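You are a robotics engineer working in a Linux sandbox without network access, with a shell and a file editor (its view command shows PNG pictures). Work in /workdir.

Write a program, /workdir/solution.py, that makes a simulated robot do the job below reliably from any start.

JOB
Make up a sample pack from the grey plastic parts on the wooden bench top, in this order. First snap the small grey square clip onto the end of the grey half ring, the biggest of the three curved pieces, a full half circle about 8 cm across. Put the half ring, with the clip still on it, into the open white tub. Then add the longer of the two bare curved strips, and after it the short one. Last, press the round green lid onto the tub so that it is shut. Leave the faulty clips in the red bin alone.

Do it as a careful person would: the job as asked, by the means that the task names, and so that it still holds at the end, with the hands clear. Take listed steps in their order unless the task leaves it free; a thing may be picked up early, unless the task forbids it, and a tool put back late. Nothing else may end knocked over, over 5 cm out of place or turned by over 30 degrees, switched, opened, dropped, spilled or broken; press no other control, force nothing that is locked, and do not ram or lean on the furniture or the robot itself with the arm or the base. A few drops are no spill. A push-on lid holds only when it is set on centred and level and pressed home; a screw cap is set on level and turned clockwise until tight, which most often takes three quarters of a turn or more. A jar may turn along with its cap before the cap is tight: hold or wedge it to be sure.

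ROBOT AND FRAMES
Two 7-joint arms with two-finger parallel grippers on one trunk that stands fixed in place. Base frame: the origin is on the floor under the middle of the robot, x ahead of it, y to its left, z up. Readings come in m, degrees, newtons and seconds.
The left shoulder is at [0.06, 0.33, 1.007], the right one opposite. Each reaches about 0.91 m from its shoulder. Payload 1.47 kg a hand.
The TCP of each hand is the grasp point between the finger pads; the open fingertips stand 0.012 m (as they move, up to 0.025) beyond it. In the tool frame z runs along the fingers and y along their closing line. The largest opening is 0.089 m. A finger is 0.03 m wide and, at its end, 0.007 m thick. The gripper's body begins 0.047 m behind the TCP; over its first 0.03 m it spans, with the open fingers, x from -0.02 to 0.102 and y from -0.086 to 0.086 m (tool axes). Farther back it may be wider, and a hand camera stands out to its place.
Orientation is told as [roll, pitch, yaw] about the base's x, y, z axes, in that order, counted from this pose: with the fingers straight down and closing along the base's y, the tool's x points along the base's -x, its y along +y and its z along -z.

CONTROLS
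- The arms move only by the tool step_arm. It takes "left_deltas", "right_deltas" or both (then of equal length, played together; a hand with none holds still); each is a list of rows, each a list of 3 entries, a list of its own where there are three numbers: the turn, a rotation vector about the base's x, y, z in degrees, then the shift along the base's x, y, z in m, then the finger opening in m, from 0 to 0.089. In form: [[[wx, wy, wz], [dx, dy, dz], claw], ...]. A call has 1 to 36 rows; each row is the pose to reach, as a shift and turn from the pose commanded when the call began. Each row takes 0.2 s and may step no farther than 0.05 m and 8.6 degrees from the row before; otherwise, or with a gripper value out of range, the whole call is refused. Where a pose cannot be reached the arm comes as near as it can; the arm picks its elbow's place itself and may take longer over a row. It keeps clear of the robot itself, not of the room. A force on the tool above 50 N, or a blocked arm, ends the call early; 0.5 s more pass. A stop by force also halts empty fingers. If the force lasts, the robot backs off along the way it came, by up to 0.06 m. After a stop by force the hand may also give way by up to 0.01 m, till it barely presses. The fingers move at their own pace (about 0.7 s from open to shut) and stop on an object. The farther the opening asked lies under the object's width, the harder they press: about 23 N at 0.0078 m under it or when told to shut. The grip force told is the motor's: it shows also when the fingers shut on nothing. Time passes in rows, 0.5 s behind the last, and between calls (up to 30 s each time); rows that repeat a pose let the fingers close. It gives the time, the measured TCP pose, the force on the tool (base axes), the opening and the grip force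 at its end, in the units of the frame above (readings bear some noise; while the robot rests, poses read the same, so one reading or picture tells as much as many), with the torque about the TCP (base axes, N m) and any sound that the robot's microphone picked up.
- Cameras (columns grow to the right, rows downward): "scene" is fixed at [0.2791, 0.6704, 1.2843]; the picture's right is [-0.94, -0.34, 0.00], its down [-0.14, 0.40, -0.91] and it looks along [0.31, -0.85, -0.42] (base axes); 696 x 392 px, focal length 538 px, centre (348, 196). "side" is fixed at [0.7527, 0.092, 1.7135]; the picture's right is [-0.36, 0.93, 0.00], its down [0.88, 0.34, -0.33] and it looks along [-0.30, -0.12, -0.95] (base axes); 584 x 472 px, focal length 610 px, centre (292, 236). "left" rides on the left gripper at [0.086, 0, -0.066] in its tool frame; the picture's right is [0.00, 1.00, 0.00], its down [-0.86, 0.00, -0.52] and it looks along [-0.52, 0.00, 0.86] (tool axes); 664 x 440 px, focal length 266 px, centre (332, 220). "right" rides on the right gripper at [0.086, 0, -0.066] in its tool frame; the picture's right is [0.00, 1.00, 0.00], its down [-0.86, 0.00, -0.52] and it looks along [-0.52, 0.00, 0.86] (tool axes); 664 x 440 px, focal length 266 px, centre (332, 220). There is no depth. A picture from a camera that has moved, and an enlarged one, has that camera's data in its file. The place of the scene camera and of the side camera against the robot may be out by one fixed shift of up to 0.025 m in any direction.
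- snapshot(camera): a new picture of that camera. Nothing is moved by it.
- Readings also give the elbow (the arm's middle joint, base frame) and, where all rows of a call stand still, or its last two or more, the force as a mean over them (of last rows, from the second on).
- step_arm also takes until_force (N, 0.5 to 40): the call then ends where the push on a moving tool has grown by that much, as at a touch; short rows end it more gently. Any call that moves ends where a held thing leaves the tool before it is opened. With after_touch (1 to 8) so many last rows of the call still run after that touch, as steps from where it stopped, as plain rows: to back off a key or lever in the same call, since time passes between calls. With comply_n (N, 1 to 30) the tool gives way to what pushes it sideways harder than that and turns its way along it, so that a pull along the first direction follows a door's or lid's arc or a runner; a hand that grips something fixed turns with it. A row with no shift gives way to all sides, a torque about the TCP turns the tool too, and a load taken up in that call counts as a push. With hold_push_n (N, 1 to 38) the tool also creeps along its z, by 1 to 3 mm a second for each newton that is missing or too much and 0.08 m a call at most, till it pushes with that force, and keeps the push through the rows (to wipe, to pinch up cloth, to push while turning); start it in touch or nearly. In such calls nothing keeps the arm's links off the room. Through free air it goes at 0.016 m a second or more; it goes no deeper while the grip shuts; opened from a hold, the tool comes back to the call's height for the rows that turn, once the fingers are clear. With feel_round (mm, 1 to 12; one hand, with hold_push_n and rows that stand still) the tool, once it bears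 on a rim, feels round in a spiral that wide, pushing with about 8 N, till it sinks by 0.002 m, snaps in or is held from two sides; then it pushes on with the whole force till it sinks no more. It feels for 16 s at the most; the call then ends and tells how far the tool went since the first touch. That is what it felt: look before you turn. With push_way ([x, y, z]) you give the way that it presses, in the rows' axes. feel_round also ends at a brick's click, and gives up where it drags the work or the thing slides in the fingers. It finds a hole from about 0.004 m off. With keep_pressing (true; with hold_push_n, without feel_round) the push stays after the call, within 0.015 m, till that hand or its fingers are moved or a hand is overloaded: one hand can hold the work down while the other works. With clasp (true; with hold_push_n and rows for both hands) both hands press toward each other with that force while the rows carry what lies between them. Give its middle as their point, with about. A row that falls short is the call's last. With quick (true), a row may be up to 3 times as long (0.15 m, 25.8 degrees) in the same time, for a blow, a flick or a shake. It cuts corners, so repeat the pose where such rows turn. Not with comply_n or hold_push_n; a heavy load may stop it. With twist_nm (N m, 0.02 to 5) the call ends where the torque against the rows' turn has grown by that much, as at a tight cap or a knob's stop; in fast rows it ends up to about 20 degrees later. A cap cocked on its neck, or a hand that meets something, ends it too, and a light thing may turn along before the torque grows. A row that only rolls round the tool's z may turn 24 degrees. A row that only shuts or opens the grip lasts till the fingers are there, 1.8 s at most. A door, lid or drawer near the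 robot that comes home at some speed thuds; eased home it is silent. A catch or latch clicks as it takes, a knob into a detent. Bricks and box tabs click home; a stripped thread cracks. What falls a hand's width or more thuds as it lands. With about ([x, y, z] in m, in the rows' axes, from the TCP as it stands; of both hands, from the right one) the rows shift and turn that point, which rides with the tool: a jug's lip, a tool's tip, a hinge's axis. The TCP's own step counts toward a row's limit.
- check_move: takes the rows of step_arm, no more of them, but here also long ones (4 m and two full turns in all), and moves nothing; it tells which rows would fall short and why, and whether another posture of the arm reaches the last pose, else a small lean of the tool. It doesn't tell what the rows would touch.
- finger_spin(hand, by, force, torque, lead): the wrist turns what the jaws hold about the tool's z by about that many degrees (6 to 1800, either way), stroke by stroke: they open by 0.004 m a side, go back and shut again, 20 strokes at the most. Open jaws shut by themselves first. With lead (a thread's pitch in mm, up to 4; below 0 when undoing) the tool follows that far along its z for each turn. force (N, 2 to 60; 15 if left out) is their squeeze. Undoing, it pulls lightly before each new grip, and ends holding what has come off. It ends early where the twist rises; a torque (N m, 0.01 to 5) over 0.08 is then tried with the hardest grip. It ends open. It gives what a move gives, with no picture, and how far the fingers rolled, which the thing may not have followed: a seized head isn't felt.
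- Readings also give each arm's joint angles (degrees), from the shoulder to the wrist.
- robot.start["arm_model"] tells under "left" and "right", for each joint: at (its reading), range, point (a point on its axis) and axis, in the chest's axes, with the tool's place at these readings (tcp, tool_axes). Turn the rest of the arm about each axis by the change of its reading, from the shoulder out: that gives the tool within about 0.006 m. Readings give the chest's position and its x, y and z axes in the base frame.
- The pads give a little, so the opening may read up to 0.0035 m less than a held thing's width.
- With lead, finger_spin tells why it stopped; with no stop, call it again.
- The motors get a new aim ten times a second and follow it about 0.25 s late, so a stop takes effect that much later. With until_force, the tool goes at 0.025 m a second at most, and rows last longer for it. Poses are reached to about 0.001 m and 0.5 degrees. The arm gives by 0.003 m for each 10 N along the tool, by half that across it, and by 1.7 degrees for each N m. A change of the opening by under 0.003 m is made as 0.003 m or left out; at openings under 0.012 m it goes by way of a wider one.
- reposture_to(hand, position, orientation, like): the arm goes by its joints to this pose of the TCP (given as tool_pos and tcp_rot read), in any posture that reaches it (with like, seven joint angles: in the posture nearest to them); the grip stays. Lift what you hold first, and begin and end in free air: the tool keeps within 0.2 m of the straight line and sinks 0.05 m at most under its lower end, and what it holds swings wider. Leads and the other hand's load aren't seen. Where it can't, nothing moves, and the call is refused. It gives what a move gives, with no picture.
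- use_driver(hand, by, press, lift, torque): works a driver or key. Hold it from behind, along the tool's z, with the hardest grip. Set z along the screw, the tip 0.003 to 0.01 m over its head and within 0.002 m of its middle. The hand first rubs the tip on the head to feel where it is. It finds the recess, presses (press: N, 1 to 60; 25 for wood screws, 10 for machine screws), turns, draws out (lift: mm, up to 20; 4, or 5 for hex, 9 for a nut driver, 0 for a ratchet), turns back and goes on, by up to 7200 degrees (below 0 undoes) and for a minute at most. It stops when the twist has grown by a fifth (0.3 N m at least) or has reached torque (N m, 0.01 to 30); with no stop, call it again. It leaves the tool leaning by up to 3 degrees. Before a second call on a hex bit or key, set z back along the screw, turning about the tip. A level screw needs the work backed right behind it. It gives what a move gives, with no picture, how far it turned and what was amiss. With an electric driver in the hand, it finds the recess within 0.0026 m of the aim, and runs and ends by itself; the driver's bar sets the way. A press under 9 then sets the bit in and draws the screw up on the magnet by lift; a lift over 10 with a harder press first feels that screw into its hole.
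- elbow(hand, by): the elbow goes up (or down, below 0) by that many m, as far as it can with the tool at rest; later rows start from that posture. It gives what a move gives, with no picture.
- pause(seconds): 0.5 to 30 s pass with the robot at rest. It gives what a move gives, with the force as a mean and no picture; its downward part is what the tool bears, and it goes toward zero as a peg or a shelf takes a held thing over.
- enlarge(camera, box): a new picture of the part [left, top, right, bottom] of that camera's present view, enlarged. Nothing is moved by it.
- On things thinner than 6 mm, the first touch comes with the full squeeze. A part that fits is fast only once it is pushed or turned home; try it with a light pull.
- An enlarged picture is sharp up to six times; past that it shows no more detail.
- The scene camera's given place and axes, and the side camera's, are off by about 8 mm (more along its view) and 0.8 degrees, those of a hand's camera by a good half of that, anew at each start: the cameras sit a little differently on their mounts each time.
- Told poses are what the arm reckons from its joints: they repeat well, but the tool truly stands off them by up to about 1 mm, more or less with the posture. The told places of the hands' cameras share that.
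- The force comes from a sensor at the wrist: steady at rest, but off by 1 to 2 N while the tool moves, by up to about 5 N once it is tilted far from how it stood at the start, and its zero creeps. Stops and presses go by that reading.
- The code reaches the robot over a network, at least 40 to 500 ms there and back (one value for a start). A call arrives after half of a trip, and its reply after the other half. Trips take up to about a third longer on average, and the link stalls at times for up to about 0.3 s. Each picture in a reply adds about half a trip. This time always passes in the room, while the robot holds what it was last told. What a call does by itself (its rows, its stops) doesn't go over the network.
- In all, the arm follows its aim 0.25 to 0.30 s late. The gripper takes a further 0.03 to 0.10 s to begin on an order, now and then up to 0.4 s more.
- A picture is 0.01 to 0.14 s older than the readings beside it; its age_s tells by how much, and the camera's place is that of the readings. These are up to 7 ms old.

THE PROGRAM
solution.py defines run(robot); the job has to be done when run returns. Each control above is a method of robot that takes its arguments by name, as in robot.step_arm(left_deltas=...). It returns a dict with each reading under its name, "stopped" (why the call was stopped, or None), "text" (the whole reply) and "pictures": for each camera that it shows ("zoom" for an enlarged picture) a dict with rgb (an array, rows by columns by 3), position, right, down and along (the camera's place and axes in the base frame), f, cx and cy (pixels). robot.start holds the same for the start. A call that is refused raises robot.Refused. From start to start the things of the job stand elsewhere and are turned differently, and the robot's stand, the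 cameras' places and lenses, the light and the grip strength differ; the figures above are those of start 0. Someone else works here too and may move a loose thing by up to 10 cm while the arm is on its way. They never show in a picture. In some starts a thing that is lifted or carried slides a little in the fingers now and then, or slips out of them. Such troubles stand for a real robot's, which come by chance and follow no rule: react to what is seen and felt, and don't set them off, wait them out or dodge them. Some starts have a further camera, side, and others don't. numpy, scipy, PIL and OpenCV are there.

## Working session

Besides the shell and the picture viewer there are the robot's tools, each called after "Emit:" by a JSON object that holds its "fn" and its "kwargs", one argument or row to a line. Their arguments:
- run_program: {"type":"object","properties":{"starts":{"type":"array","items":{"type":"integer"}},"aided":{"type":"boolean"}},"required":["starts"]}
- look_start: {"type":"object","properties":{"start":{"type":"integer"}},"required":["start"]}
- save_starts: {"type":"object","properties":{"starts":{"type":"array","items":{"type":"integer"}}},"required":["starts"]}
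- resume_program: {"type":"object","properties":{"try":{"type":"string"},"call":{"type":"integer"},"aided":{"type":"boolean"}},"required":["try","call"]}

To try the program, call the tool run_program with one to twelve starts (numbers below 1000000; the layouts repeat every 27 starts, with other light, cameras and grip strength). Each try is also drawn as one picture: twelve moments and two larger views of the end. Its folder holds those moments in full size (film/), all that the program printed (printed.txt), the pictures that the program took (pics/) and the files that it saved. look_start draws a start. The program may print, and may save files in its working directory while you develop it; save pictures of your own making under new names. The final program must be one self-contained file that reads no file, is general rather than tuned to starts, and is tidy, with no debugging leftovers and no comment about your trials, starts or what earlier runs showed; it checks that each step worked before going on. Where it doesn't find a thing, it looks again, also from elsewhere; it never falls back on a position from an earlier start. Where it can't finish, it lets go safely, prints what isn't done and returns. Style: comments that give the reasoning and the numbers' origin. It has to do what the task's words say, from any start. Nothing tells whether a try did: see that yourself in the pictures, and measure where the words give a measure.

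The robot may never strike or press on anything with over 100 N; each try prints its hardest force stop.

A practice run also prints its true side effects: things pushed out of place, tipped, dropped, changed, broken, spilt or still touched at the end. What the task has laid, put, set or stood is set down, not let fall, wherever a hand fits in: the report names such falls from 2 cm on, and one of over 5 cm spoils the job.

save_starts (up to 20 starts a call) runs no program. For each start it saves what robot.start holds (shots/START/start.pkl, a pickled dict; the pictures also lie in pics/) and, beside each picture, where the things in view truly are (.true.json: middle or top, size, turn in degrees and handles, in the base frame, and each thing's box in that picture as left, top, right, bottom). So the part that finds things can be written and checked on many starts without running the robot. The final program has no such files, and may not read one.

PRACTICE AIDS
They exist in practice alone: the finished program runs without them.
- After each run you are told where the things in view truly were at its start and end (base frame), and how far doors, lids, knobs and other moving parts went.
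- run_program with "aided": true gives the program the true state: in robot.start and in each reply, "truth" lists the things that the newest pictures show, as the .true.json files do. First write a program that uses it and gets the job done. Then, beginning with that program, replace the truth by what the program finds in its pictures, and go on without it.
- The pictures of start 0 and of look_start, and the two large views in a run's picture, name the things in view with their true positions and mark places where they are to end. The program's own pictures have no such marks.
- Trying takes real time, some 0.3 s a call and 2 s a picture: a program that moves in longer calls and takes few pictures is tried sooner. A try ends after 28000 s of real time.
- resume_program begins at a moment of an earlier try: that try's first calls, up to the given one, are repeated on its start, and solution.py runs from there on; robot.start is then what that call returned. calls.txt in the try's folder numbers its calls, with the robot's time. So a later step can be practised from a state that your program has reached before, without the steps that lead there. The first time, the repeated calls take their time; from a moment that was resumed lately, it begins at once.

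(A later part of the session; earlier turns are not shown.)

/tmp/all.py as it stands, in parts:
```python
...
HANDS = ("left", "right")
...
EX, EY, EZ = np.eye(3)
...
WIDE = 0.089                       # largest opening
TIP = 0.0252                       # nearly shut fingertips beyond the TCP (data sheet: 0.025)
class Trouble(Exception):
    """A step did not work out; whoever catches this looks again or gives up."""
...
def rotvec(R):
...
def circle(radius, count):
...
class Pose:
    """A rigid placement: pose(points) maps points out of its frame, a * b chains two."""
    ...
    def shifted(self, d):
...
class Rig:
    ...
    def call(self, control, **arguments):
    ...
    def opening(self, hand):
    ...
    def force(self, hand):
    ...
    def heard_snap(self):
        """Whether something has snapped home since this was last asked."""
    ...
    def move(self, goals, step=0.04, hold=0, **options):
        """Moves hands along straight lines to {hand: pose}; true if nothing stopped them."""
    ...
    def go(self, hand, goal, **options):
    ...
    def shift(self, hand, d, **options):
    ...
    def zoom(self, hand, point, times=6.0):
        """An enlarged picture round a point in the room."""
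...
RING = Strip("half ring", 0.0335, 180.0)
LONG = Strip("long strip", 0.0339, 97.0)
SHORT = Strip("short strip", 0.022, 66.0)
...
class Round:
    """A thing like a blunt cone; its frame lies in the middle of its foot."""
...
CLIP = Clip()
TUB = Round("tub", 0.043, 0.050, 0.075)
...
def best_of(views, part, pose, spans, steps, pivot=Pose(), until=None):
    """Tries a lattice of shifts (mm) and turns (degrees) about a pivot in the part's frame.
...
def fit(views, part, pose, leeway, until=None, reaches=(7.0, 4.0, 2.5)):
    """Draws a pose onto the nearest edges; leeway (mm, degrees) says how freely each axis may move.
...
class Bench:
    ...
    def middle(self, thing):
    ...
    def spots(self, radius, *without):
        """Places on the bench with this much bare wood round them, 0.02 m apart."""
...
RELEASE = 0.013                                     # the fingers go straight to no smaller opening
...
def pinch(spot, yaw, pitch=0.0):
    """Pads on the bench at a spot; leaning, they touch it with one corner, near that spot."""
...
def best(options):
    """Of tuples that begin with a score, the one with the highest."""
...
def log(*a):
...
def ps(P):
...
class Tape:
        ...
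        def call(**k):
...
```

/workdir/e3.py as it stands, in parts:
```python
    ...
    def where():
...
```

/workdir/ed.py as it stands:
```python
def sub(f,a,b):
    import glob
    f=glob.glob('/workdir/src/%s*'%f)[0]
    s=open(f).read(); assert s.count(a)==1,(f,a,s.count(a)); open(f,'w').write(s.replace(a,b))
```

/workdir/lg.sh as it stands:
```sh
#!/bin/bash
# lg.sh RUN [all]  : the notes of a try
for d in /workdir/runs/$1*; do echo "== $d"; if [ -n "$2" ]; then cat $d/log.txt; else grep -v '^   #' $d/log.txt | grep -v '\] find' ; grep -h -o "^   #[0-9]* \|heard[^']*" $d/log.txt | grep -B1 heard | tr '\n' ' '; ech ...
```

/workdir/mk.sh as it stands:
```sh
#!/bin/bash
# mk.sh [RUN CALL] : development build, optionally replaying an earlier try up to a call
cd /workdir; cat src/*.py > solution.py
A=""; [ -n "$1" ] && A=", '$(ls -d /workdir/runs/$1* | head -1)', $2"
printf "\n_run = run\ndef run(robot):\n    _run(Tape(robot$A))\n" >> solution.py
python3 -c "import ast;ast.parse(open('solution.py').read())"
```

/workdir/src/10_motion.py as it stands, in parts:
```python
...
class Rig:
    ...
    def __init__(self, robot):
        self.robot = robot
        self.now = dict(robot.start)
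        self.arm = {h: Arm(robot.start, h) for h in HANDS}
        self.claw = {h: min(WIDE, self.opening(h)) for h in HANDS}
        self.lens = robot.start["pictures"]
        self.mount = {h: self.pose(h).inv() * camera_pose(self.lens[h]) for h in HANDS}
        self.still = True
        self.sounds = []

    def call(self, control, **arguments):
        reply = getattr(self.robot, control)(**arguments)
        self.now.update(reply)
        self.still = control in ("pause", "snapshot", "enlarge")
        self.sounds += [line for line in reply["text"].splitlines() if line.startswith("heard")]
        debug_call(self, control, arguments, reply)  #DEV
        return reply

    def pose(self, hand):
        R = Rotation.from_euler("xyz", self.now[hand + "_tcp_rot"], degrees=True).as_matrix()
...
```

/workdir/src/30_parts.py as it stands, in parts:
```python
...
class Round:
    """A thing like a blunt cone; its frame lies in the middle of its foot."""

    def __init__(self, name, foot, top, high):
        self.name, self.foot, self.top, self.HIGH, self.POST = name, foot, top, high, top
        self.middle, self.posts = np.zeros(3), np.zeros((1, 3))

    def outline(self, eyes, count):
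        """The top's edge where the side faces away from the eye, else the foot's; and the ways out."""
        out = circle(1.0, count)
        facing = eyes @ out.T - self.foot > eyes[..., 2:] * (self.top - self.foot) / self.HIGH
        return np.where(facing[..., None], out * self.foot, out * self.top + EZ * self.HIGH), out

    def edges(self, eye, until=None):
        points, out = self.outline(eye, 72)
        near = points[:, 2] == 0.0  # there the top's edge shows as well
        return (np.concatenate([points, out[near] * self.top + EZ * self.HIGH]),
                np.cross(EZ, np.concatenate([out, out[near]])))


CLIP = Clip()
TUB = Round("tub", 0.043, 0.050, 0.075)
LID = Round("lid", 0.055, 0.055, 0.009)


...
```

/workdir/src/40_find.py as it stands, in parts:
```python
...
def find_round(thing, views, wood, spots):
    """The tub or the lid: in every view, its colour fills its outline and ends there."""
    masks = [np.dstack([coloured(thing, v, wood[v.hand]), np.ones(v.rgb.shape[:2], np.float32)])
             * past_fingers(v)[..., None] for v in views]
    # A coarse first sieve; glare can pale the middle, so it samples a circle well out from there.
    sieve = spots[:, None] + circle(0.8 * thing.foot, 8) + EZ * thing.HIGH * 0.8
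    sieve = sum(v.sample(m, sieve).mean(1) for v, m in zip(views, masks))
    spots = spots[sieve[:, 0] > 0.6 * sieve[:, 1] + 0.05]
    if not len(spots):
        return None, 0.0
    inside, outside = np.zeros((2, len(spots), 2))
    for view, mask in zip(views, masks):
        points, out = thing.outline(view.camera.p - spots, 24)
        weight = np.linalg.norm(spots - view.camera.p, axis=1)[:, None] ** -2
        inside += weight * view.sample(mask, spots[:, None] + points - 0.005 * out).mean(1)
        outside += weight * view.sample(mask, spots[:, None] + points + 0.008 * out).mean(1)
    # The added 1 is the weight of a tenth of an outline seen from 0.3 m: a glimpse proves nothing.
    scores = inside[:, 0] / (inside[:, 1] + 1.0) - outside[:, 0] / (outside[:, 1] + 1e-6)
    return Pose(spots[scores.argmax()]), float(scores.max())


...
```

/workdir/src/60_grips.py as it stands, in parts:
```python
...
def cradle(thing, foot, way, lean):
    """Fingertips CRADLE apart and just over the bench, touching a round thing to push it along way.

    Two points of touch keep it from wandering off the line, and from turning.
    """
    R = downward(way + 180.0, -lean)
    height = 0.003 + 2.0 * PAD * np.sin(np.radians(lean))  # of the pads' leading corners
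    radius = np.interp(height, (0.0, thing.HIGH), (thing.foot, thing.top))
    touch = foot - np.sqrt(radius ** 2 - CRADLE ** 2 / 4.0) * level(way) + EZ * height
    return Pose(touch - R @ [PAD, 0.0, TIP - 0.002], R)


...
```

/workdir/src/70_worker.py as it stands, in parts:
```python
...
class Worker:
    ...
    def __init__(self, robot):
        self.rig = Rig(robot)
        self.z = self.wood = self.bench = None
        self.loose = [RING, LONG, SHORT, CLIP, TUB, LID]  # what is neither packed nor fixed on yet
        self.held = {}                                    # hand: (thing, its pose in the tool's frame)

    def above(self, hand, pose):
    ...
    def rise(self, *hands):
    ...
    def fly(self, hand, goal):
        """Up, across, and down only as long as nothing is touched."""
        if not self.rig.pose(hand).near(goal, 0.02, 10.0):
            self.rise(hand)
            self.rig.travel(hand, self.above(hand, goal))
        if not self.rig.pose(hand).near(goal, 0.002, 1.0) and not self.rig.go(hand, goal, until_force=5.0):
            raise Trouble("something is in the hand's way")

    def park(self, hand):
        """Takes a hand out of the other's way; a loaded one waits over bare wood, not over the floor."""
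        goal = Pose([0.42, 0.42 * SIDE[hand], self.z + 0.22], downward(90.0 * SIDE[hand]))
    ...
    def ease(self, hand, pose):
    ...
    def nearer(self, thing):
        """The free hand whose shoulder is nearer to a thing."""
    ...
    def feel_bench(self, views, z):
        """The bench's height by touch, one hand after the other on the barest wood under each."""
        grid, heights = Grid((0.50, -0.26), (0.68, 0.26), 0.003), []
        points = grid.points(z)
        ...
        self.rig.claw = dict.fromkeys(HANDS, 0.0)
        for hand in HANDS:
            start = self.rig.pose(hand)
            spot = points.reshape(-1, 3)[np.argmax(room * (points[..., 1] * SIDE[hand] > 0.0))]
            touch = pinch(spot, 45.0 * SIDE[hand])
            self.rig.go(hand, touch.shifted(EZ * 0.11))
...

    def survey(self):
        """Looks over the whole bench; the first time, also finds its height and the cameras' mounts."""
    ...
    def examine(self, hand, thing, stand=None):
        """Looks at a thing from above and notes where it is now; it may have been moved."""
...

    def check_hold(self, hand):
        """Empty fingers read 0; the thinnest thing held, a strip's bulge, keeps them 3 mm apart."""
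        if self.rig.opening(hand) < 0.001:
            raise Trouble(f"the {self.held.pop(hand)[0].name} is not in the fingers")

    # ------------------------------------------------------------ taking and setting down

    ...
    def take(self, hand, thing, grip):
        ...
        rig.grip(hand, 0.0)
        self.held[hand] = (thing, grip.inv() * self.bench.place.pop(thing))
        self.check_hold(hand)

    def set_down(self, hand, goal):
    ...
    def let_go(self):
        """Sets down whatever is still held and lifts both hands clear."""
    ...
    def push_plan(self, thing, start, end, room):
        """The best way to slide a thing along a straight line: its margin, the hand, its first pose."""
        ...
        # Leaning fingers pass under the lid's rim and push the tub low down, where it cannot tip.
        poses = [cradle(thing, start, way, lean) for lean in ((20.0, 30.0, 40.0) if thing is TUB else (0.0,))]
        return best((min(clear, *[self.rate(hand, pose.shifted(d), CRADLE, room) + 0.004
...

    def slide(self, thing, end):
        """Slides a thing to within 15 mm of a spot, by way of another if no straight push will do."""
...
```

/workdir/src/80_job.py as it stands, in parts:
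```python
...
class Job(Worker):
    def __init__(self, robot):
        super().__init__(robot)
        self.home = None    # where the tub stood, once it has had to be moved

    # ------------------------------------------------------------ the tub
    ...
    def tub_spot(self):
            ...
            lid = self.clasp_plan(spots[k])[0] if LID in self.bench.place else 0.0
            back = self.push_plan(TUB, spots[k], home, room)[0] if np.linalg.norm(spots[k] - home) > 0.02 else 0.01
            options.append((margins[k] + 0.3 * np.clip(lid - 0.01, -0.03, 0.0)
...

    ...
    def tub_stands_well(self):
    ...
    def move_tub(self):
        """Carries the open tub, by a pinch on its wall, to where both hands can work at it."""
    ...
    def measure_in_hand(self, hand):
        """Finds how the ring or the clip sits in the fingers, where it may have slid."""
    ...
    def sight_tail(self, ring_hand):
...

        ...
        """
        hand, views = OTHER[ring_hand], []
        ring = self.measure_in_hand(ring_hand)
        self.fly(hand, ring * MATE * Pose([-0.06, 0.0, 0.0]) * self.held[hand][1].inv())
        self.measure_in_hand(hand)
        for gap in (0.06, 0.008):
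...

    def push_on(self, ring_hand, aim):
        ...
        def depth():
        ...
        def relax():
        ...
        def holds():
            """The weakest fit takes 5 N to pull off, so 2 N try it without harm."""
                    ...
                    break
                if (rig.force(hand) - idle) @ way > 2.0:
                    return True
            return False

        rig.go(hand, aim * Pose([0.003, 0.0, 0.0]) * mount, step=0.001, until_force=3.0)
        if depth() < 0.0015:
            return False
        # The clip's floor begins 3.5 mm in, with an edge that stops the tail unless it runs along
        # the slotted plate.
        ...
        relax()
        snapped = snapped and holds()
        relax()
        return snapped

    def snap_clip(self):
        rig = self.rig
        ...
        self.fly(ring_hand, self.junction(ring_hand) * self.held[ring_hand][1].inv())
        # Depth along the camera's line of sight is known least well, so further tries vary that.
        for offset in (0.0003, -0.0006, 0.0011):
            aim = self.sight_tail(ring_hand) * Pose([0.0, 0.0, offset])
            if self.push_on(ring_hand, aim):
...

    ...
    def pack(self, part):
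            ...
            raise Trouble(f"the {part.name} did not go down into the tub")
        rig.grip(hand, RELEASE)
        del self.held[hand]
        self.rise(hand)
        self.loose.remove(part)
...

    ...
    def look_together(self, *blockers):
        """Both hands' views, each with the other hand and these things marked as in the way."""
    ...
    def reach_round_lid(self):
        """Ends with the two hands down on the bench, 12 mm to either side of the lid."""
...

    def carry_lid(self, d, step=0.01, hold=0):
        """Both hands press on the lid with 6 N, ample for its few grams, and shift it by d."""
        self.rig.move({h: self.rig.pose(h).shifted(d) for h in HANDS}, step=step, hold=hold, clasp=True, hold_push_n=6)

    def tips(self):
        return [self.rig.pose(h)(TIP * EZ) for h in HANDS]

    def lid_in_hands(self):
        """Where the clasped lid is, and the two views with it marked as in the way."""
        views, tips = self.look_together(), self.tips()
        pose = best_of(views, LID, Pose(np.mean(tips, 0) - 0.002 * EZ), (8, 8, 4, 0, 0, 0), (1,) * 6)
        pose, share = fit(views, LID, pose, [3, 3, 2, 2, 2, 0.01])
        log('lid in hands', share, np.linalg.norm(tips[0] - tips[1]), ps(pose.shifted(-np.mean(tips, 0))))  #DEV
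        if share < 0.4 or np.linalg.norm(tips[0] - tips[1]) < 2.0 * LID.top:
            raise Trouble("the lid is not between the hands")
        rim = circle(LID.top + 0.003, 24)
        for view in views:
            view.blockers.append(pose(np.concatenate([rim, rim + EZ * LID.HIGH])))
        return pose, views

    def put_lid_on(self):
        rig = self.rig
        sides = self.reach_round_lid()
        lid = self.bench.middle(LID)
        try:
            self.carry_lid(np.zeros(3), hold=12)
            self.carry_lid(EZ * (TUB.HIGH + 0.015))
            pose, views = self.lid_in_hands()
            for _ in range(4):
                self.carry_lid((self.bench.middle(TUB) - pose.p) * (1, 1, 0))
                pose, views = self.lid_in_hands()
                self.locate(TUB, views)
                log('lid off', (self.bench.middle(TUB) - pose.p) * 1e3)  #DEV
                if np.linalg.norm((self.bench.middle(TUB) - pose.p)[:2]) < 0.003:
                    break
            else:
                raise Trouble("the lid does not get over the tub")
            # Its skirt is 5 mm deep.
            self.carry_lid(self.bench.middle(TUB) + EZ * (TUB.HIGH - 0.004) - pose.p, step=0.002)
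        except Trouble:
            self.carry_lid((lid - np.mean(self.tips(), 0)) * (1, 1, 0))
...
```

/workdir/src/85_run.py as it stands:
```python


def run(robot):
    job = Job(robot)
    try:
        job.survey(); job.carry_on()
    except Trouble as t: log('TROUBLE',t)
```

View /workdir/v/a.png

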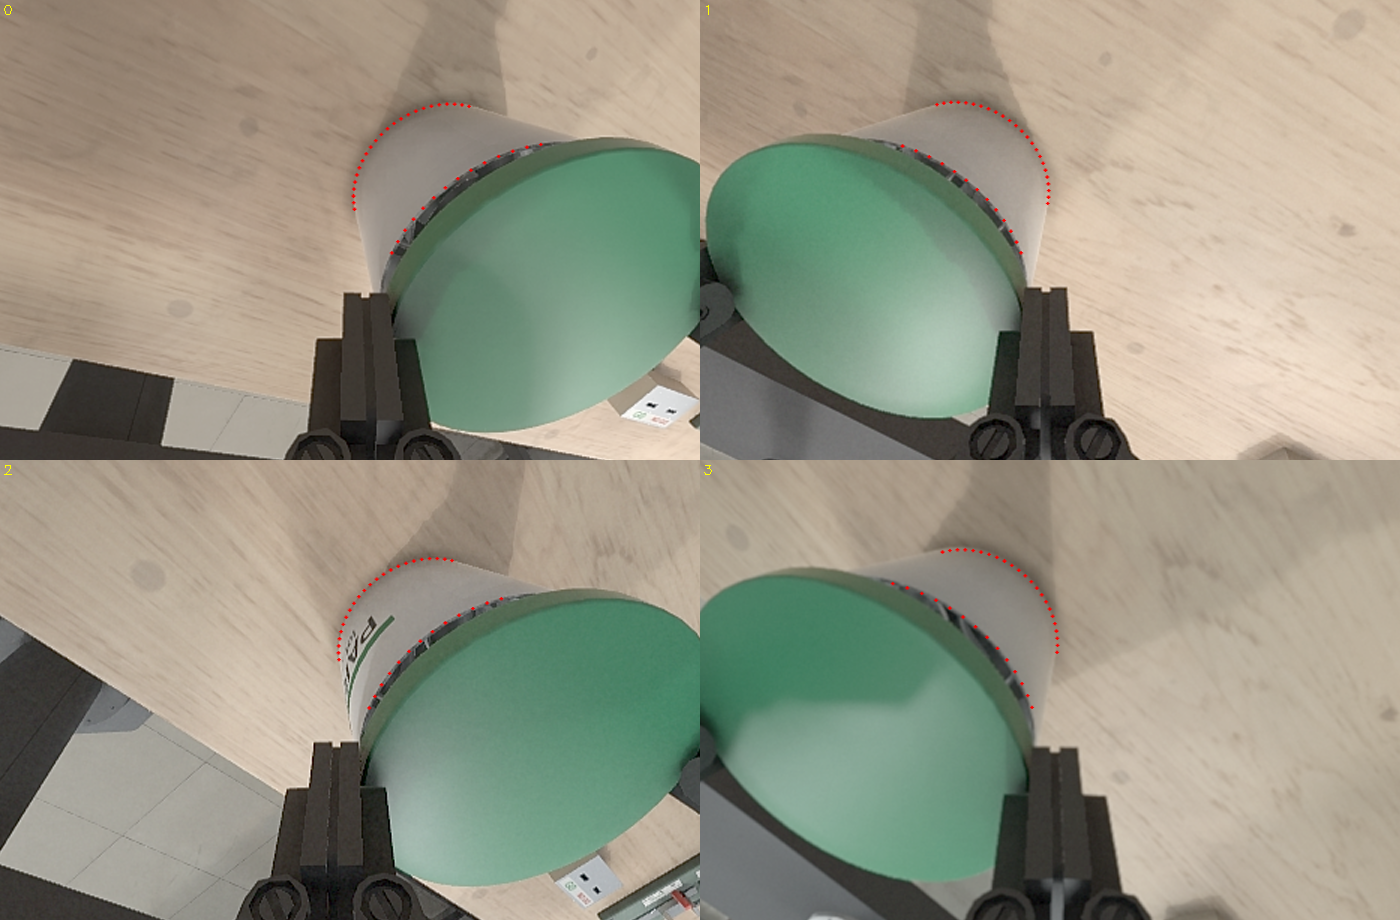

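```bash
cd /workdir && python3 - <<'E'
from ed import sub
import re
sub('10','''        self.sounds = []

''','''        self.sounds = []
        self.held = {}  # hand: (thing, its pose in the tool's frame)
        self.lost = {}  # thing: where it was when it slipped out of the fingers

''')
sub('10','''  #DEV
        return reply
''','''  #DEV
        self.check_holds()
        return reply

    def check_holds(self):
        """Empty fingers read 0; the thinnest thing held, a strip's bulge, keeps them 3 mm apart."""
        for hand, (thing, grip) in list(self.held.items()):
            if self.opening(hand) < 0.001:
                del self.held[hand]
                self.lost[thing] = (self.pose(hand) * grip)(thing.middle)
                raise Trouble(f"the {thing.name} is not in the fingers")
''')
sub('30','''    """A thing like a blunt cone; its frame lies in the middle of its foot."""

    def __init__(self, name, foot, top, high):
        self.name, self.foot, self.top, self.HIGH, self.POST = name, foot, top, high, top
''','''    """A thing like a blunt cone that reaches from low to high; its frame lies on the bench under it."""

    def __init__(self, name, foot, top, low, high):
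        self.name, self.foot, self.top, self.LOW, self.HIGH, self.POST = name, foot, top, low, high, top
''')
sub('30','''        facing = eyes @ out.T - self.foot > eyes[..., 2:] * (self.top - self.foot) / self.HIGH
        return np.where(facing[..., None], out * self.foot, out * self.top + EZ * self.HIGH), out
''','''        facing = eyes @ out.T - self.foot > eyes[..., 2:] * (self.top - self.foot) / self.HIGH
        return np.where(facing[..., None], out * self.foot + EZ * self.LOW, out * self.top + EZ * self.HIGH), out
''')
sub('30','points[:, 2] == 0.0','points[:, 2] < self.HIGH')
sub('30','''TUB = Round("tub", 0.043, 0.050, 0.075)
LID = Round("lid", 0.055, 0.055, 0.009)
''','''TUB = Round("tub", 0.043, 0.050, 0.0, 0.075)
LID = Round("lid", 0.055, 0.055, 0.0, 0.009)
COVERED = Round("covered tub", 0.055, 0.055, 0.0695, 0.0785)  # from above, only its lid shows
''')
sub('40','EZ * thing.HIGH * 0.8\n','EZ * (0.2 * thing.LOW + 0.8 * thing.HIGH)\n')
sub('60','''    radius = np.interp(height, (0.0, thing.HIGH), (thing.foot, thing.top))
''','''    radius = LID.top if thing is LID else np.interp(height, (0.0, TUB.HIGH), (TUB.foot, TUB.top))
''')
sub('70','''        self.held = {}                                    # hand: (thing, its pose in the tool's frame)
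''','''        self.held = self.rig.held
''')
sub('70','''    def check_hold(self, hand):
        """Empty fingers read 0; the thinnest thing held, a strip's bulge, keeps them 3 mm apart."""
        if self.rig.opening(hand) < 0.001:
            raise Trouble(f"the {self.held.pop(hand)[0].name} is not in the fingers")

''','')
sub('70','''self.bench.place.pop(thing))
        self.check_hold(hand)
''','''self.bench.place.pop(thing))
        rig.check_holds()
''')
for f in ('src/70_worker.py','src/80_job.py'):
    s=open(f).read(); s=re.sub(r' +self\.check_hold\(\w+\)\n','',s); open(f,'w').write(s)
sub('70','''        for hand in HANDS:
            if hand in self.held and self.rig.opening(hand) < 0.001:
                del self.held[hand]
''','')
sub('70','((20.0, 30.0, 40.0) if thing is TUB else (0.0,))','((0.0,) if thing is LID else (20.0, 30.0, 40.0))')
sub('80','''        rig.go(hand, aim * Pose([0.003, 0.0, 0.0]) * mount, step=0.001, until_force=3.0)
        if depth() < 0.0015:
            return False
''','''        # The mouth is 0.5 mm wider than the tail, less than the arms' play. If the tail butts
        # against it, the clip rubs to and fro under the 3 N that are left, till the tail drops in.
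        for across, lift in ((0.0, 0.0), (0.002, 0.0), (-0.002, 0.0), (0.003, 0.001), (-0.003, 0.001)):
            rig.go(hand, aim * Pose([0.003, across, lift]) * mount, step=0.0007, hold=2)
            if depth() > 0.0015:
                break
        else:
            return False
        if across:
            rig.go(hand, aim * Pose([0.003, 0.0, 0.0]) * mount, step=0.001)
''')
sub('80','''        relax()
        snapped = snapped and holds()
        relax()
        return snapped
''','''        relax()
        return snapped and holds()
''')
sub('80','''                if (rig.force(hand) - idle) @ way > 2.0:
                    return True
''','''                if (rig.force(hand) - idle) @ way > 2.0:
                    rig.shift(hand, 0.0012 * way)
                    return True
''')
sub('80','''        # Depth along the camera's line of sight is known least well, so further tries vary that.
        for offset in (0.0003, -0.0006, 0.0011):
''','''        # The mouth is open on the side away from the slotted plate, so the aim leans that way.
        for offset in (0.0008, 0.0, 0.0015):
''')
sub('80','''                self.measure_in_hand(ring_hand)
                return
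''','''                return
''')
sub('80','''        self.rise(hand)
        self.loose.remove(part)
        rig.claw[hand] = WIDE
        self.examine(hand, TUB)
        rig.zoom(hand, self.bench.middle(TUB), 2.5)
''','''        self.rise(hand)
        rig.grip(hand, 0.0)
        if rig.opening(hand) > 0.001:
            self.held[hand] = (part, grip)
            raise Trouble(f"the {part.name} did not leave the fingers")
        self.loose.remove(part)
''')
sub('80','''        rig.grip(hand, RELEASE)
        del self.held[hand]
''','''        grip = self.held.pop(hand)[1]
        rig.grip(hand, RELEASE)
''')
s=open('src/80_job.py').read()
i=s.index('    def carry_lid(')
s=s[:i]+'''    def carry_lid(self, d, step=0.01, hold=0):
        """Both hands press on the lid with 6 N, ample for its few grams, and shift it by d."""
        self.rig.move({h: self.rig.pose(h).shifted(d) for h in HANDS}, step=step, hold=hold, clasp=True, hold_push_n=6)

    def tips(self):
        return np.array([self.rig.pose(h)(TIP * EZ) for h in HANDS])

    def lid_in_hands(self):
        """Where the clasped lid is, and the two views with it marked as in the way."""
        views, tips = self.look_together(), self.tips()
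        pose = best_of(views, LID, Pose(tips.mean(0) - 0.002 * EZ), (8, 8, 4, 0, 0, 0), (1,) * 6)
        pose, share = fit(views, LID, pose, [3, 3, 2, 2, 2, 0.01])
        log('lid in hands', share, np.linalg.norm(tips[0] - tips[1]), ps(pose.shifted(-np.mean(tips, 0))))  #DEV
        if share < 0.4 or np.linalg.norm(tips[0] - tips[1]) < 2.0 * LID.top:
            raise Trouble("the lid is not between the hands")
        rim = circle(LID.top + 0.001, 24)
        for view in views:
            view.blockers.append(pose(np.concatenate([rim, rim + EZ * LID.HIGH])))
        return pose, views

    def lower_lid(self):
        """Carries the clasped lid over the tub and down onto it, if the tub still stands there."""
        self.carry_lid(EZ * (TUB.HIGH + 0.015))
        lid, _ = self.lid_in_hands()
        self.carry_lid((self.bench.middle(TUB) - lid.p) * (1, 1, 0))
        lid, views = self.lid_in_hands()
        # Only a part of its foot and rim shows under the lid: enough to correct its place by.
        tub = best_of(views, TUB, self.bench.place[TUB], (8, 8, 0, 0, 0, 0), (1,) * 6)
        tub, share = fit(views, TUB, tub, [3, 3, 0.1, 0.01, 0.01, 0.01])
        log('lid off', share, (tub.p - lid.p) * 1e3, (tub.p - self.bench.middle(TUB)) * 1e3)  #DEV
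        if share < 0.55:
            raise Trouble("the tub is no longer where it was")
        self.carry_lid(tub.p + EZ * (TUB.HIGH + 0.006) - lid.p, step=0.003)
        self.carry_lid(EZ * (COVERED.LOW + 0.001 - TUB.HIGH - 0.006), step=0.002)
        self.loose, self.bench.place = [COVERED], {COVERED: tub}

    def put_lid_on(self):
        sides = self.reach_round_lid()
        self.carry_lid(np.zeros(3), hold=12)
        start = self.tips().mean(0)
        try:
            self.lower_lid()
        except Trouble:
            if np.linalg.norm(np.subtract(*self.tips())) > 2.0 * LID.top:
                self.carry_lid((start - self.tips().mean(0)) * (1, 1, 0))
                self.carry_lid(start - self.tips().mean(0))
            raise
        finally:
            self.rig.move({h: self.rig.pose(h).shifted(0.015 * sides[h]) for h in HANDS}, step=0.005)
            self.rise(*HANDS)

    def press_lid(self):
        """Presses on the lid's middle with shut fingers, harder and harder, till it snaps."""
        rig, hand = self.rig, self.nearer(COVERED)
        rig.claw[hand] = 0.0

        def press():
            poses = [pinch(self.bench.middle(COVERED) + EZ * COVERED.HIGH, yaw) for yaw in range(0, 360, 15)]
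            return best((min(self.ease(hand, p), 0.02) - 2e-5 * np.linalg.norm(rotvec(p.R @ rig.pose(hand).R.T)), p)
                        for p in poses)[1]

        self.examine(hand, COVERED, press().shifted(EZ * 0.05))
        home = press()
        self.fly(hand, home.shifted(EZ * 0.012))
        rig.heard_snap()
        rig.go(hand, home.shifted(-EZ * 0.005), step=0.001, until_force=3.0)
        log('press', rig.pose(hand).p - home.p, rig.force(hand))  #DEV
        for push in (15.0, 25.0, 38.0):
            rig.call("step_arm", **{hand + "_deltas": [[[0, 0, 0], [0, 0, 0], 0.0]] * 8}, hold_push_n=push)
            log('press', rig.pose(hand).p - home.p, rig.force(hand))  #DEV
            if rig.heard_snap():
                break
        else:
            raise Trouble("the lid did not snap shut")
        self.shut = True
        self.rise(hand)

    # ------------------------------------------------------------ the whole

    def carry_on(self):
        """Looks over the bench and does, in their order, the steps that are left."""
        self.survey()
        if CLIP in self.loose:
            self.snap_clip()
        for part in (RING, LONG, SHORT):
            if part in self.loose:
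                self.pack(part)
        if LID in self.loose:
            if not self.tub_stands_well():
                self.move_tub()
            self.put_lid_on()
        if not self.shut:
            self.press_lid()
        if self.home is not None:
            self.slide(COVERED, self.home)
            self.home = None

    def undone(self):
        steps = [(CLIP in self.loose, "the clip is not on the half ring"),
                 *[(part in self.loose, f"the {part.name} is not in the tub") for part in (RING, LONG, SHORT)],
                 (not self.shut, "the lid is not pressed on"), (self.home is not None, "the tub is not back in its place")]
        return [text for left, text in steps if left]
'''
open('src/80_job.py','w').write(s)
sub('80','''        self.home = None    # where the tub stood, once it has had to be moved
''','''        self.home = None  # where the tub stood, as long as it is away from there
        self.shut = False
''')
sub('80','self.push_plan(TUB, spots[k]','self.push_plan(COVERED, spots[k]')
open('src/85_run.py','w').write('''

def run(robot):
    job = Job(robot)
    troubles = (Trouble, robot.Refused)
    for _ in range(6):
        try:
            job.carry_on()
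            break
        except troubles as trouble:
            print("Starting afresh:", trouble)
            log('TROUBLE', trouble)  #DEV
        for _ in range(3):
            try:
                job.let_go()
                break
            except troubles as trouble:
                print("While letting go:", trouble)
                log('TROUBLE2', trouble)  #DEV
    for hand in HANDS:
        job.park(hand)
    print("Not done: " + "; ".join(job.undone()) if job.undone() else "The sample pack is made up and shut.")
''')
E
./mk.sh
```

```text
(no output)
```

Emit:
{"fn": "run_program", "kwargs": {
  "starts": [1,0,6]
}}

```text
start 1: the program ran to its end; ended at 490 s after 270 calls; force stops 0; side effects: none; picture: runs/023_start1/film.png
truly, at the start (base frame, m): half ring middle [0.662, 0.145, 0.824], turned -103.0 degrees; packing tub middle [0.842, -0.281, 0.858], turned -58.0 degrees; long curved strip middle [0.647, 0.215, 0.824], turned -168.0 degrees; short curved strip middle [0.556, 0.021, 0.824], turned -154.0 degrees; tub lid middle [0.54, -0.22, 0.824], turned 180.0 degrees; rubber stamp middle [0.518, 0.34, 0.859], turned -85.0 degrees; gauge block middle [0.548, -0.37, 0.83], turned -90.0 degrees; grey clip middle [0.63, -0.047, 0.822], turned 180.0 degrees
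truly, at the end (base frame, m): half ring middle [0.833, -0.285, 0.829], turned -15.0 degrees; packing tub middle [0.841, -0.28, 0.858], turned -57.0 degrees; long curved strip middle [0.842, -0.29, 0.836], turned -93.0 degrees; short curved strip middle [0.838, -0.274, 0.826], turned 31.0 degrees; rubber stamp middle [0.518, 0.34, 0.859], turned -85.0 degrees; ink pad middle [0.548, 0.46, 0.828], turned -90.0 degrees; gauge block middle [0.548, -0.37, 0.83], turned -90.0 degrees; red peak marker middle [0.601, -0.502, 0.839], slid to 0.0 (shut 0.0, open 0.025); pull tester fork middle [0.597, -0.52, 0.839], slid to -0.0 (shut 0.0, open 0.025)
truly, parts that move: bottom left parts cabinet drawer slides from 0 (shut) to 125 (open) mm: 0 at the start, 0 to 0 on the way, 0 at the end; bottom second parts cabinet drawer slides from 0 (shut) to 125 (open) mm: 0 at the start, 0 to 0 on the way, 0 at the end; red peak marker slides from 0 (shut) to 25 (open) mm: 0 at the start, 0 to 0 on the way, 0 at the end; bottom third parts cabinet drawer slides from 0 (shut) to 125 (open) mm: 0 at the start, 0 to 0 on the way, 0 at the end; pull tester fork slides from 0 (shut) to 25 (open) mm: -0 at the start, -0 to -0 on the way, -0 at the end; bottom right parts cabinet drawer slides from 0 (shut) to 125 (open) mm: 0 at the start, 0 to 0 on the way, 0 at the end; third right parts cabinet drawer slides from 0 (shut) to 125 (open) mm: 0 at the start, 0 to 0 on the way, 0 at the end; desk lamp switch slides from 0 (shut) to 2 (open) mm: -0 at the start, -0 to -0 on the way, -0 at the end
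Starting afresh: the tub is no longer where it was
The sample pack is made up and shut.

start 0: the program crashed; ended at 45 s after 17 calls; force stops 0; side effects: none; picture: runs/023_start0/film.png
truly, at the start (base frame, m): half ring middle [0.662, 0.145, 0.824], turned -103.0 degrees; packing tub middle [0.648, 0.041, 0.858], turned -76.0 degrees; long curved strip middle [0.647, 0.215, 0.824], turned -168.0 degrees; short curved strip middle [0.556, 0.021, 0.824], turned -154.0 degrees; tub lid middle [0.54, -0.22, 0.824], turned 180.0 degrees; gauge block middle [0.548, -0.37, 0.83], turned -90.0 degrees; grey clip middle [0.63, -0.047, 0.822], turned 180.0 degrees; rubber stamp middle [0.518, 0.34, 0.859], turned -85.0 degrees
truly, at the end (base frame, m): half ring middle [0.662, 0.145, 0.824], turned -103.0 degrees; packing tub middle [0.648, 0.041, 0.858], turned -76.0 degrees; long curved strip middle [0.647, 0.215, 0.824], turned -168.0 degrees; short curved strip middle [0.556, 0.021, 0.824], turned -154.0 degrees; tub lid middle [0.54, -0.22, 0.824], turned 180.0 degrees; rubber stamp middle [0.518, 0.34, 0.859], turned -85.0 degrees; gauge block middle [0.548, -0.37, 0.83], turned -90.0 degrees; grey clip middle [0.63, -0.047, 0.822], turned 180.0 degrees; ink pad middle [0.548, 0.46, 0.828], turned -90.0 degrees
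truly, parts that move: bottom second parts cabinet drawer slides from 0 (shut) to 125 (open) mm: 0 at the start, 0 to 0 on the way, 0 at the end; bottom third parts cabinet drawer slides from 0 (shut) to 125 (open) mm: 0 at the start, 0 to 0 on the way, 0 at the end; third third parts cabinet drawer slides from 0 (shut) to 125 (open) mm: 0 at the start, 0 to 0 on the way, 0 at the end; bottom right parts cabinet drawer slides from 0 (shut) to 125 (open) mm: 0 at the start, 0 to 0 on the way, 0 at the end; third second parts cabinet drawer slides from 0 (shut) to 125 (open) mm: 0 at the start, 0 to 0 on the way, 0 at the end; bottom left parts cabinet drawer slides from 0 (shut) to 125 (open) mm: 0 at the start, 0 to 0 on the way, 0 at the end; third left parts cabinet drawer slides from 0 (shut) to 125 (open) mm: 0 at the start, 0 to 0 on the way, 0 at the end
Starting afresh: the bench top cannot be felt
Traceback (most recent call last):
  File "solution.py", line 1899, in run
    _run(Tape(robot))
    ~~~~^^^^^^^^^^^^^
  File "solution.py", line 1797, in run
    job.let_go()
    ~~~~~~~~~~^^
  File "solution.py", line 1292, in let_go
    self.rise(*HANDS)
    ~~~~~~~~~^^^^^^^^
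  File "solution.py", line 1048, in rise
    goals = {h: self.above(h, self.rig.pose(h)) for h in hands}
                ~~~~~~~~~~^^^^^^^^^^^^^^^^^^^^^
  File "solution.py", line 1045, in above
    return pose.shifted(EZ * max(self.z + SAFE - pose(points)[:, 2].min(), 0.0))
                                 ~~~~~~~^~~~~~
TypeError: unsupported operand type(s) for +: 'NoneType' and 'float'

start 6: the program ran to its end; ended at 423 s after 264 calls; force stops 0; side effects: none; picture: runs/023_start6/film.png
truly, at the start (base frame, m): half ring middle [0.662, 0.145, 0.824], turned -103.0 degrees; packing tub middle [0.528, -0.097, 0.858], turned 92.0 degrees; long curved strip middle [0.647, 0.215, 0.824], turned -168.0 degrees; short curved strip middle [0.556, 0.021, 0.824], turned -154.0 degrees; rubber stamp middle [0.518, 0.34, 0.859], turned -85.0 degrees; tub lid middle [0.54, -0.22, 0.824], turned 180.0 degrees
truly, at the end (base frame, m): half ring middle [0.541, -0.104, 0.829], turned -77.0 degrees; packing tub middle [0.544, -0.11, 0.858], turned 93.0 degrees; long curved strip middle [0.541, -0.115, 0.828], turned 95.0 degrees; short curved strip middle [0.536, -0.109, 0.83], turned -107.0 degrees; rubber stamp middle [0.518, 0.34, 0.859], turned -85.0 degrees; ink pad middle [0.548, 0.46, 0.828], turned -90.0 degrees; gauge block middle [0.548, -0.37, 0.83], turned -90.0 degrees; red peak marker middle [0.601, -0.502, 0.839], slid to 0.0 (shut 0.0, open 0.025); pull tester fork middle [0.597, -0.52, 0.839], slid to -0.0 (shut 0.0, open 0.025); tub lid middle [0.544, -0.11, 0.894], turned 179.0 degrees; grey clip middle [0.539, -0.142, 0.832], turned -85.0 degrees
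truly, parts that move: bottom left parts cabinet drawer slides from 0 (shut) to 125 (open) mm: 0 at the start, 0 to 0 on the way, 0 at the end; bottom second parts cabinet drawer slides from 0 (shut) to 125 (open) mm: 0 at the start, 0 to 0 on the way, 0 at the end; red peak marker slides from 0 (shut) to 25 (open) mm: 0 at the start, 0 to 0 on the way, 0 at the end; pull tester fork slides from 0 (shut) to 25 (open) mm: -0 at the start, -0 to -0 on the way, -0 at the end; bottom right parts cabinet drawer slides from 0 (shut) to 125 (open) mm: 0 at the start, 0 to 0 on the way, 0 at the end; bottom third parts cabinet drawer slides from 0 (shut) to 125 (open) mm: 0 at the start, 0 to 0 on the way, 0 at the end; third right parts cabinet drawer slides from 0 (shut) to 125 (open) mm: 0 at the start, 0 to 0 on the way, 0 at the end; third third parts cabinet drawer slides from 0 (shut) to 125 (open) mm: 0 at the start, 0 to 0 on the way, 0 at the end
Starting afresh: the lid did not snap shut
The sample pack is made up and shut.
```

```bash
cd /workdir; ./lg.sh $(ls runs | tail -1 | cut -c1-3) | cut -c1-200 | grep -v "\] clip \|calib\|touch\|deep"
```

```text
== /workdir/runs/023_start0
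[17] TROUBLE the bench top cannot be felt

Starting afresh: the bench top cannot be felt
Traceback (most recent call last):
  File "solution.py", line 1899, in run
    _run(Tape(robot))
    ~~~~^^^^^^^^^^^^^
  File "solution.py", line 1797, in run
    job.let_go()
    ~~~~~~~~~~^^
  File "solution.py", line 1292, in let_go
    self.rise(*HANDS)
    ~~~~~~~~~^^^^^^^^
  File "solution.py", line 1048, in rise
    goals = {h: self.above(h, self.rig.pose(h)) for h in hands}
                ~~~~~~~~~~^^^^^^^^^^^^^^^^^^^^^
  File "solution.py", line 1045, in above
    return pose.shifted(EZ * max(self.z + SAFE - pose(points)[:, 2].min(), 0.0))
                                 ~~~~~~~^~~~~~
TypeError: unsupported operand type(s) for +: 'NoneType' and 'float'
== /workdir/runs/023_start1
[62] ring twins [(0.94, 0.918), (0.83, 0.854)]
[67] junction 0.0174 [580.0, 0.0, 905.0] [-43.9, 11.8, -28.4]
[71] in hand half ring 0.9773 [-0.4, -0.1, -0.8] [-1.0, 1.0, 0.1]
[75] in hand clip 0.9787 [0.2, -0.3, -1.6] [0.0, 0.4, 0.0]
[81] tail 0.7679 [0.4, 0.5, 1.6] [0.2, -1.0, -0.0]
[87]   at [-0.1  1.  -0.2] [-3.   0.1 -0.6]
[88]   at [0.1 1.1 0. ] [-5.7 -0.  -1.3]
[89]   at [ 4.4  0.  -0.2] [-3.9  1.4 -1. ]
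[92]   at [11.3 -0.3 -1.7] [-3.7  1.4  1.7]
[94]   at [11.3 -0.3 -1. ] [-8.1  1.8 -1.6]
[95]   at [11.8  0.1 -1. ] [-10.9   2.2  -1.9]
[99]   at [12.3 -0.1 -1.8] [-0.1 -2.3  0.4]
[100]   at [12.3 -0.1 -1.7] [ 1.5 -2.9 -0. ]
[101]   at [12.3  0.2 -1.6] [ 1.9 -2.8 -0. ]
[102]   at [12.1 -0.2 -1.9] [ 3.6 -2.5  0.9]
[111] spot 0.0025 [ 0.623 -0.075  0.82 ] 0.0159 0.008516289
[111] carry right 0.0199 [ 0.7327 -0.1781  0.8201] 0.015
[130] short by [-0.0001 -0.0005 -0.0006]
[151] short by [ 0.0005 -0.0001  0.0005]
[170] short by [0.0005 0.0005 0.0006]
[173] clasp 0.0159 [('[507.7, -163.9, 846.5] [162.6, 43.6, 4.6]', array([-0.5      ,  0.8660254,  0.       ])), ('[572.9, -276.9, 846.5] [-162.6, -43.6, 4.6]', array([ 0.5      , -0.8660254, -0.      
[187] lid in hands 0.8426 0.1188 [0.5, -0.7, -1.6] [-1.1, -1.2, 0.0]
[191] lid in hands 0.9174 0.1186 [0.1, -0.4, -2.0] [-1.1, 0.0, 0.0]
[191] lid off 0.3253 [  7.8496  -5.2236 -88.6087] [ 8.6788e+00 -5.4860e+00  2.3000e-03]
[195] TROUBLE the tub is no longer where it was
[220] clasp 0.018972099 [('[518.1, -159.6, 846.5] [165.6, 29.2, 3.1]', array([-0.34202014,  0.93969262,  0.        ])), ('[562.7, -282.2, 846.5] [-165.6, -29.2, 3.1]', array([ 0.34202014, -0.93969262,
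[234] lid in hands 0.8056 0.1187 [0.5, -0.8, -1.6] [0.1, -0.7, -0.0]
[238] lid in hands 0.8962 0.1183 [0.1, -0.2, -2.0] [1.0, 0.1, 0.0]
[238] lid off 0.8933 [ -1.5752  -1.3895 -89.7388] [-1.3554 -0.6249  0.0591]
[251] press [0.0004 0.0001 0.0009] [-0.2  0.1 -0.1]
[252] press [0.0018 0.0003 0.0002] [-1.8  0.  15.3]
[253] press [ 0.0026  0.0008 -0.0012] [-3.2 -1.1 23.6]
[254] slide covered tub right 0.024 [ 0.6199 -0.0704  0.82  ] [ 0.8423 -0.2811  0.8201]
   #96  heard: snap --    #253  heard: snap 
Starting afresh: the tub is no longer where it was
The sample pack is made up and shut.
== /workdir/runs/023_start6
[49] bring_near clip left 0.02 0.0194
[80] ring twins [(0.94, 0.92), (0.83, 0.861)]
[85] junction 0.0174 [580.0, 0.0, 904.8] [-43.9, 11.8, -28.4]
[89] in hand half ring 0.9545 [-1.5, 0.2, -1.2] [-1.3, -1.5, -1.9]
[93] in hand clip 0.9681 [-1.1, 0.1, -2.0] [-0.0, 0.5, 0.1]
[99] tail 0.6786 [2.9, 0.4, 1.2] [-0.0, 1.8, 0.1]
[105]   at [-0.5  0.2  0.4] [-3.7  0.5 -0.8]
[106]   at [-0.2  0.   0.6] [-5.5 -0.5 -0.6]
[107]   at [-0.3  0.   0.3] [-6.1  1.3  0.2]
[108]   at [-0.4  0.4  0.4] [-7.2 -0.7 -1.5]
[109]   at [ 4.3 -0.7  0.2] [-4.9  1.8 -1.6]
[112]   at [ 4.  -0.6 -0.9] [-0.7  0.8  0.6]
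[116] in hand half ring 0.9545 [-0.3, 0.1, -0.0] [0.2, -0.3, -0.1]
[119] in hand clip 0.9787 [-0.2, 0.0, 0.0] [0.2, 0.2, 0.0]
[125] tail 0.7321 [3.2, 0.3, 1.3] [-0.0, 1.5, 0.1]
[131]   at [-0.3 -0.1  0.9] [-2.8  0.4 -0.9]
[132]   at [-0.   0.2  0.5] [-5.2 -0.7 -0.6]
[133]   at [-0.1 -0.3  0.6] [-5.7  0.8 -0.8]
[134]   at [ 4.4 -0.1 -0. ] [-3.6 -1.7 -0.6]
[137]   at [11.2 -0.5 -1.1] [-1.5 -0.7  3.5]
[139]   at [11.4 -0.2 -0.7] [-6.5 -0.1  0.8]
[140]   at [11.6 -0.2 -0.6] [-9.1 -0.3  0.1]
[144]   at [12.3 -0.5 -0.6] [-1.5 -1.2 -1.3]
[145]   at [12.2 -0.4 -0.5] [ 1.  -1.7 -1.4]
[146]   at [12.2 -0.5 -0.6] [ 2.4 -1.7 -1.2]
[157] short by [ 0.0003 -0.0003 -0.0005]
[173] short by [ 0.0001 -0.0004  0.0004]
[191] short by [-0.0001  0.0001  0.0003]
[194] clasp 0.0002 [('[490.7, -178.7, 846.2] [153.1, 71.4, 7.5]', array([-0.76604444,  0.64278761,  0.        ])), ('[590.7, -262.6, 846.2] [-153.1, -71.4, 7.5]', array([ 0.76604444, -0.64278761, -0. 
[208] lid in hands 0.9099 0.1198 [0.0, -0.5, -2.2] [-1.2, -2.4, -0.0]
[212] lid in hands 0.9189 0.1195 [-0.3, -0.2, -2.6] [-1.8, -2.4, 0.0]
[212] lid off 0.6329 [  7.5434  -2.0515 -88.1222] [ 8.1788e+00 -1.7296e+00  4.9000e-03]
[224] press [0.0004 0.0002 0.0051] [0.7 0.2 1.5]
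[225] press [0.0027 0.0016 0.0037] [-1.6 -0.5 15.1]
[226] press [0.0044 0.0027 0.0025] [-2.4 -1.8 25.5]
[227] press [0.006  0.0034 0.0021] [-3.3 -2.5 38.1]
[227] TROUBLE the lid did not snap shut
[259] press [0.0005 0.0002 0.0047] [0.6 0.8 1.7]
[260] press [0.0028 0.001  0.0036] [-0.5 -0.7 14.4]
[261] press [ 0.0046  0.0014 -0.0006] [-1.3 -1.4 24.4]
   #141  heard: snap --    #261  heard: snap 
Starting afresh: the lid did not snap shut
The sample pack is made up and shut.
```

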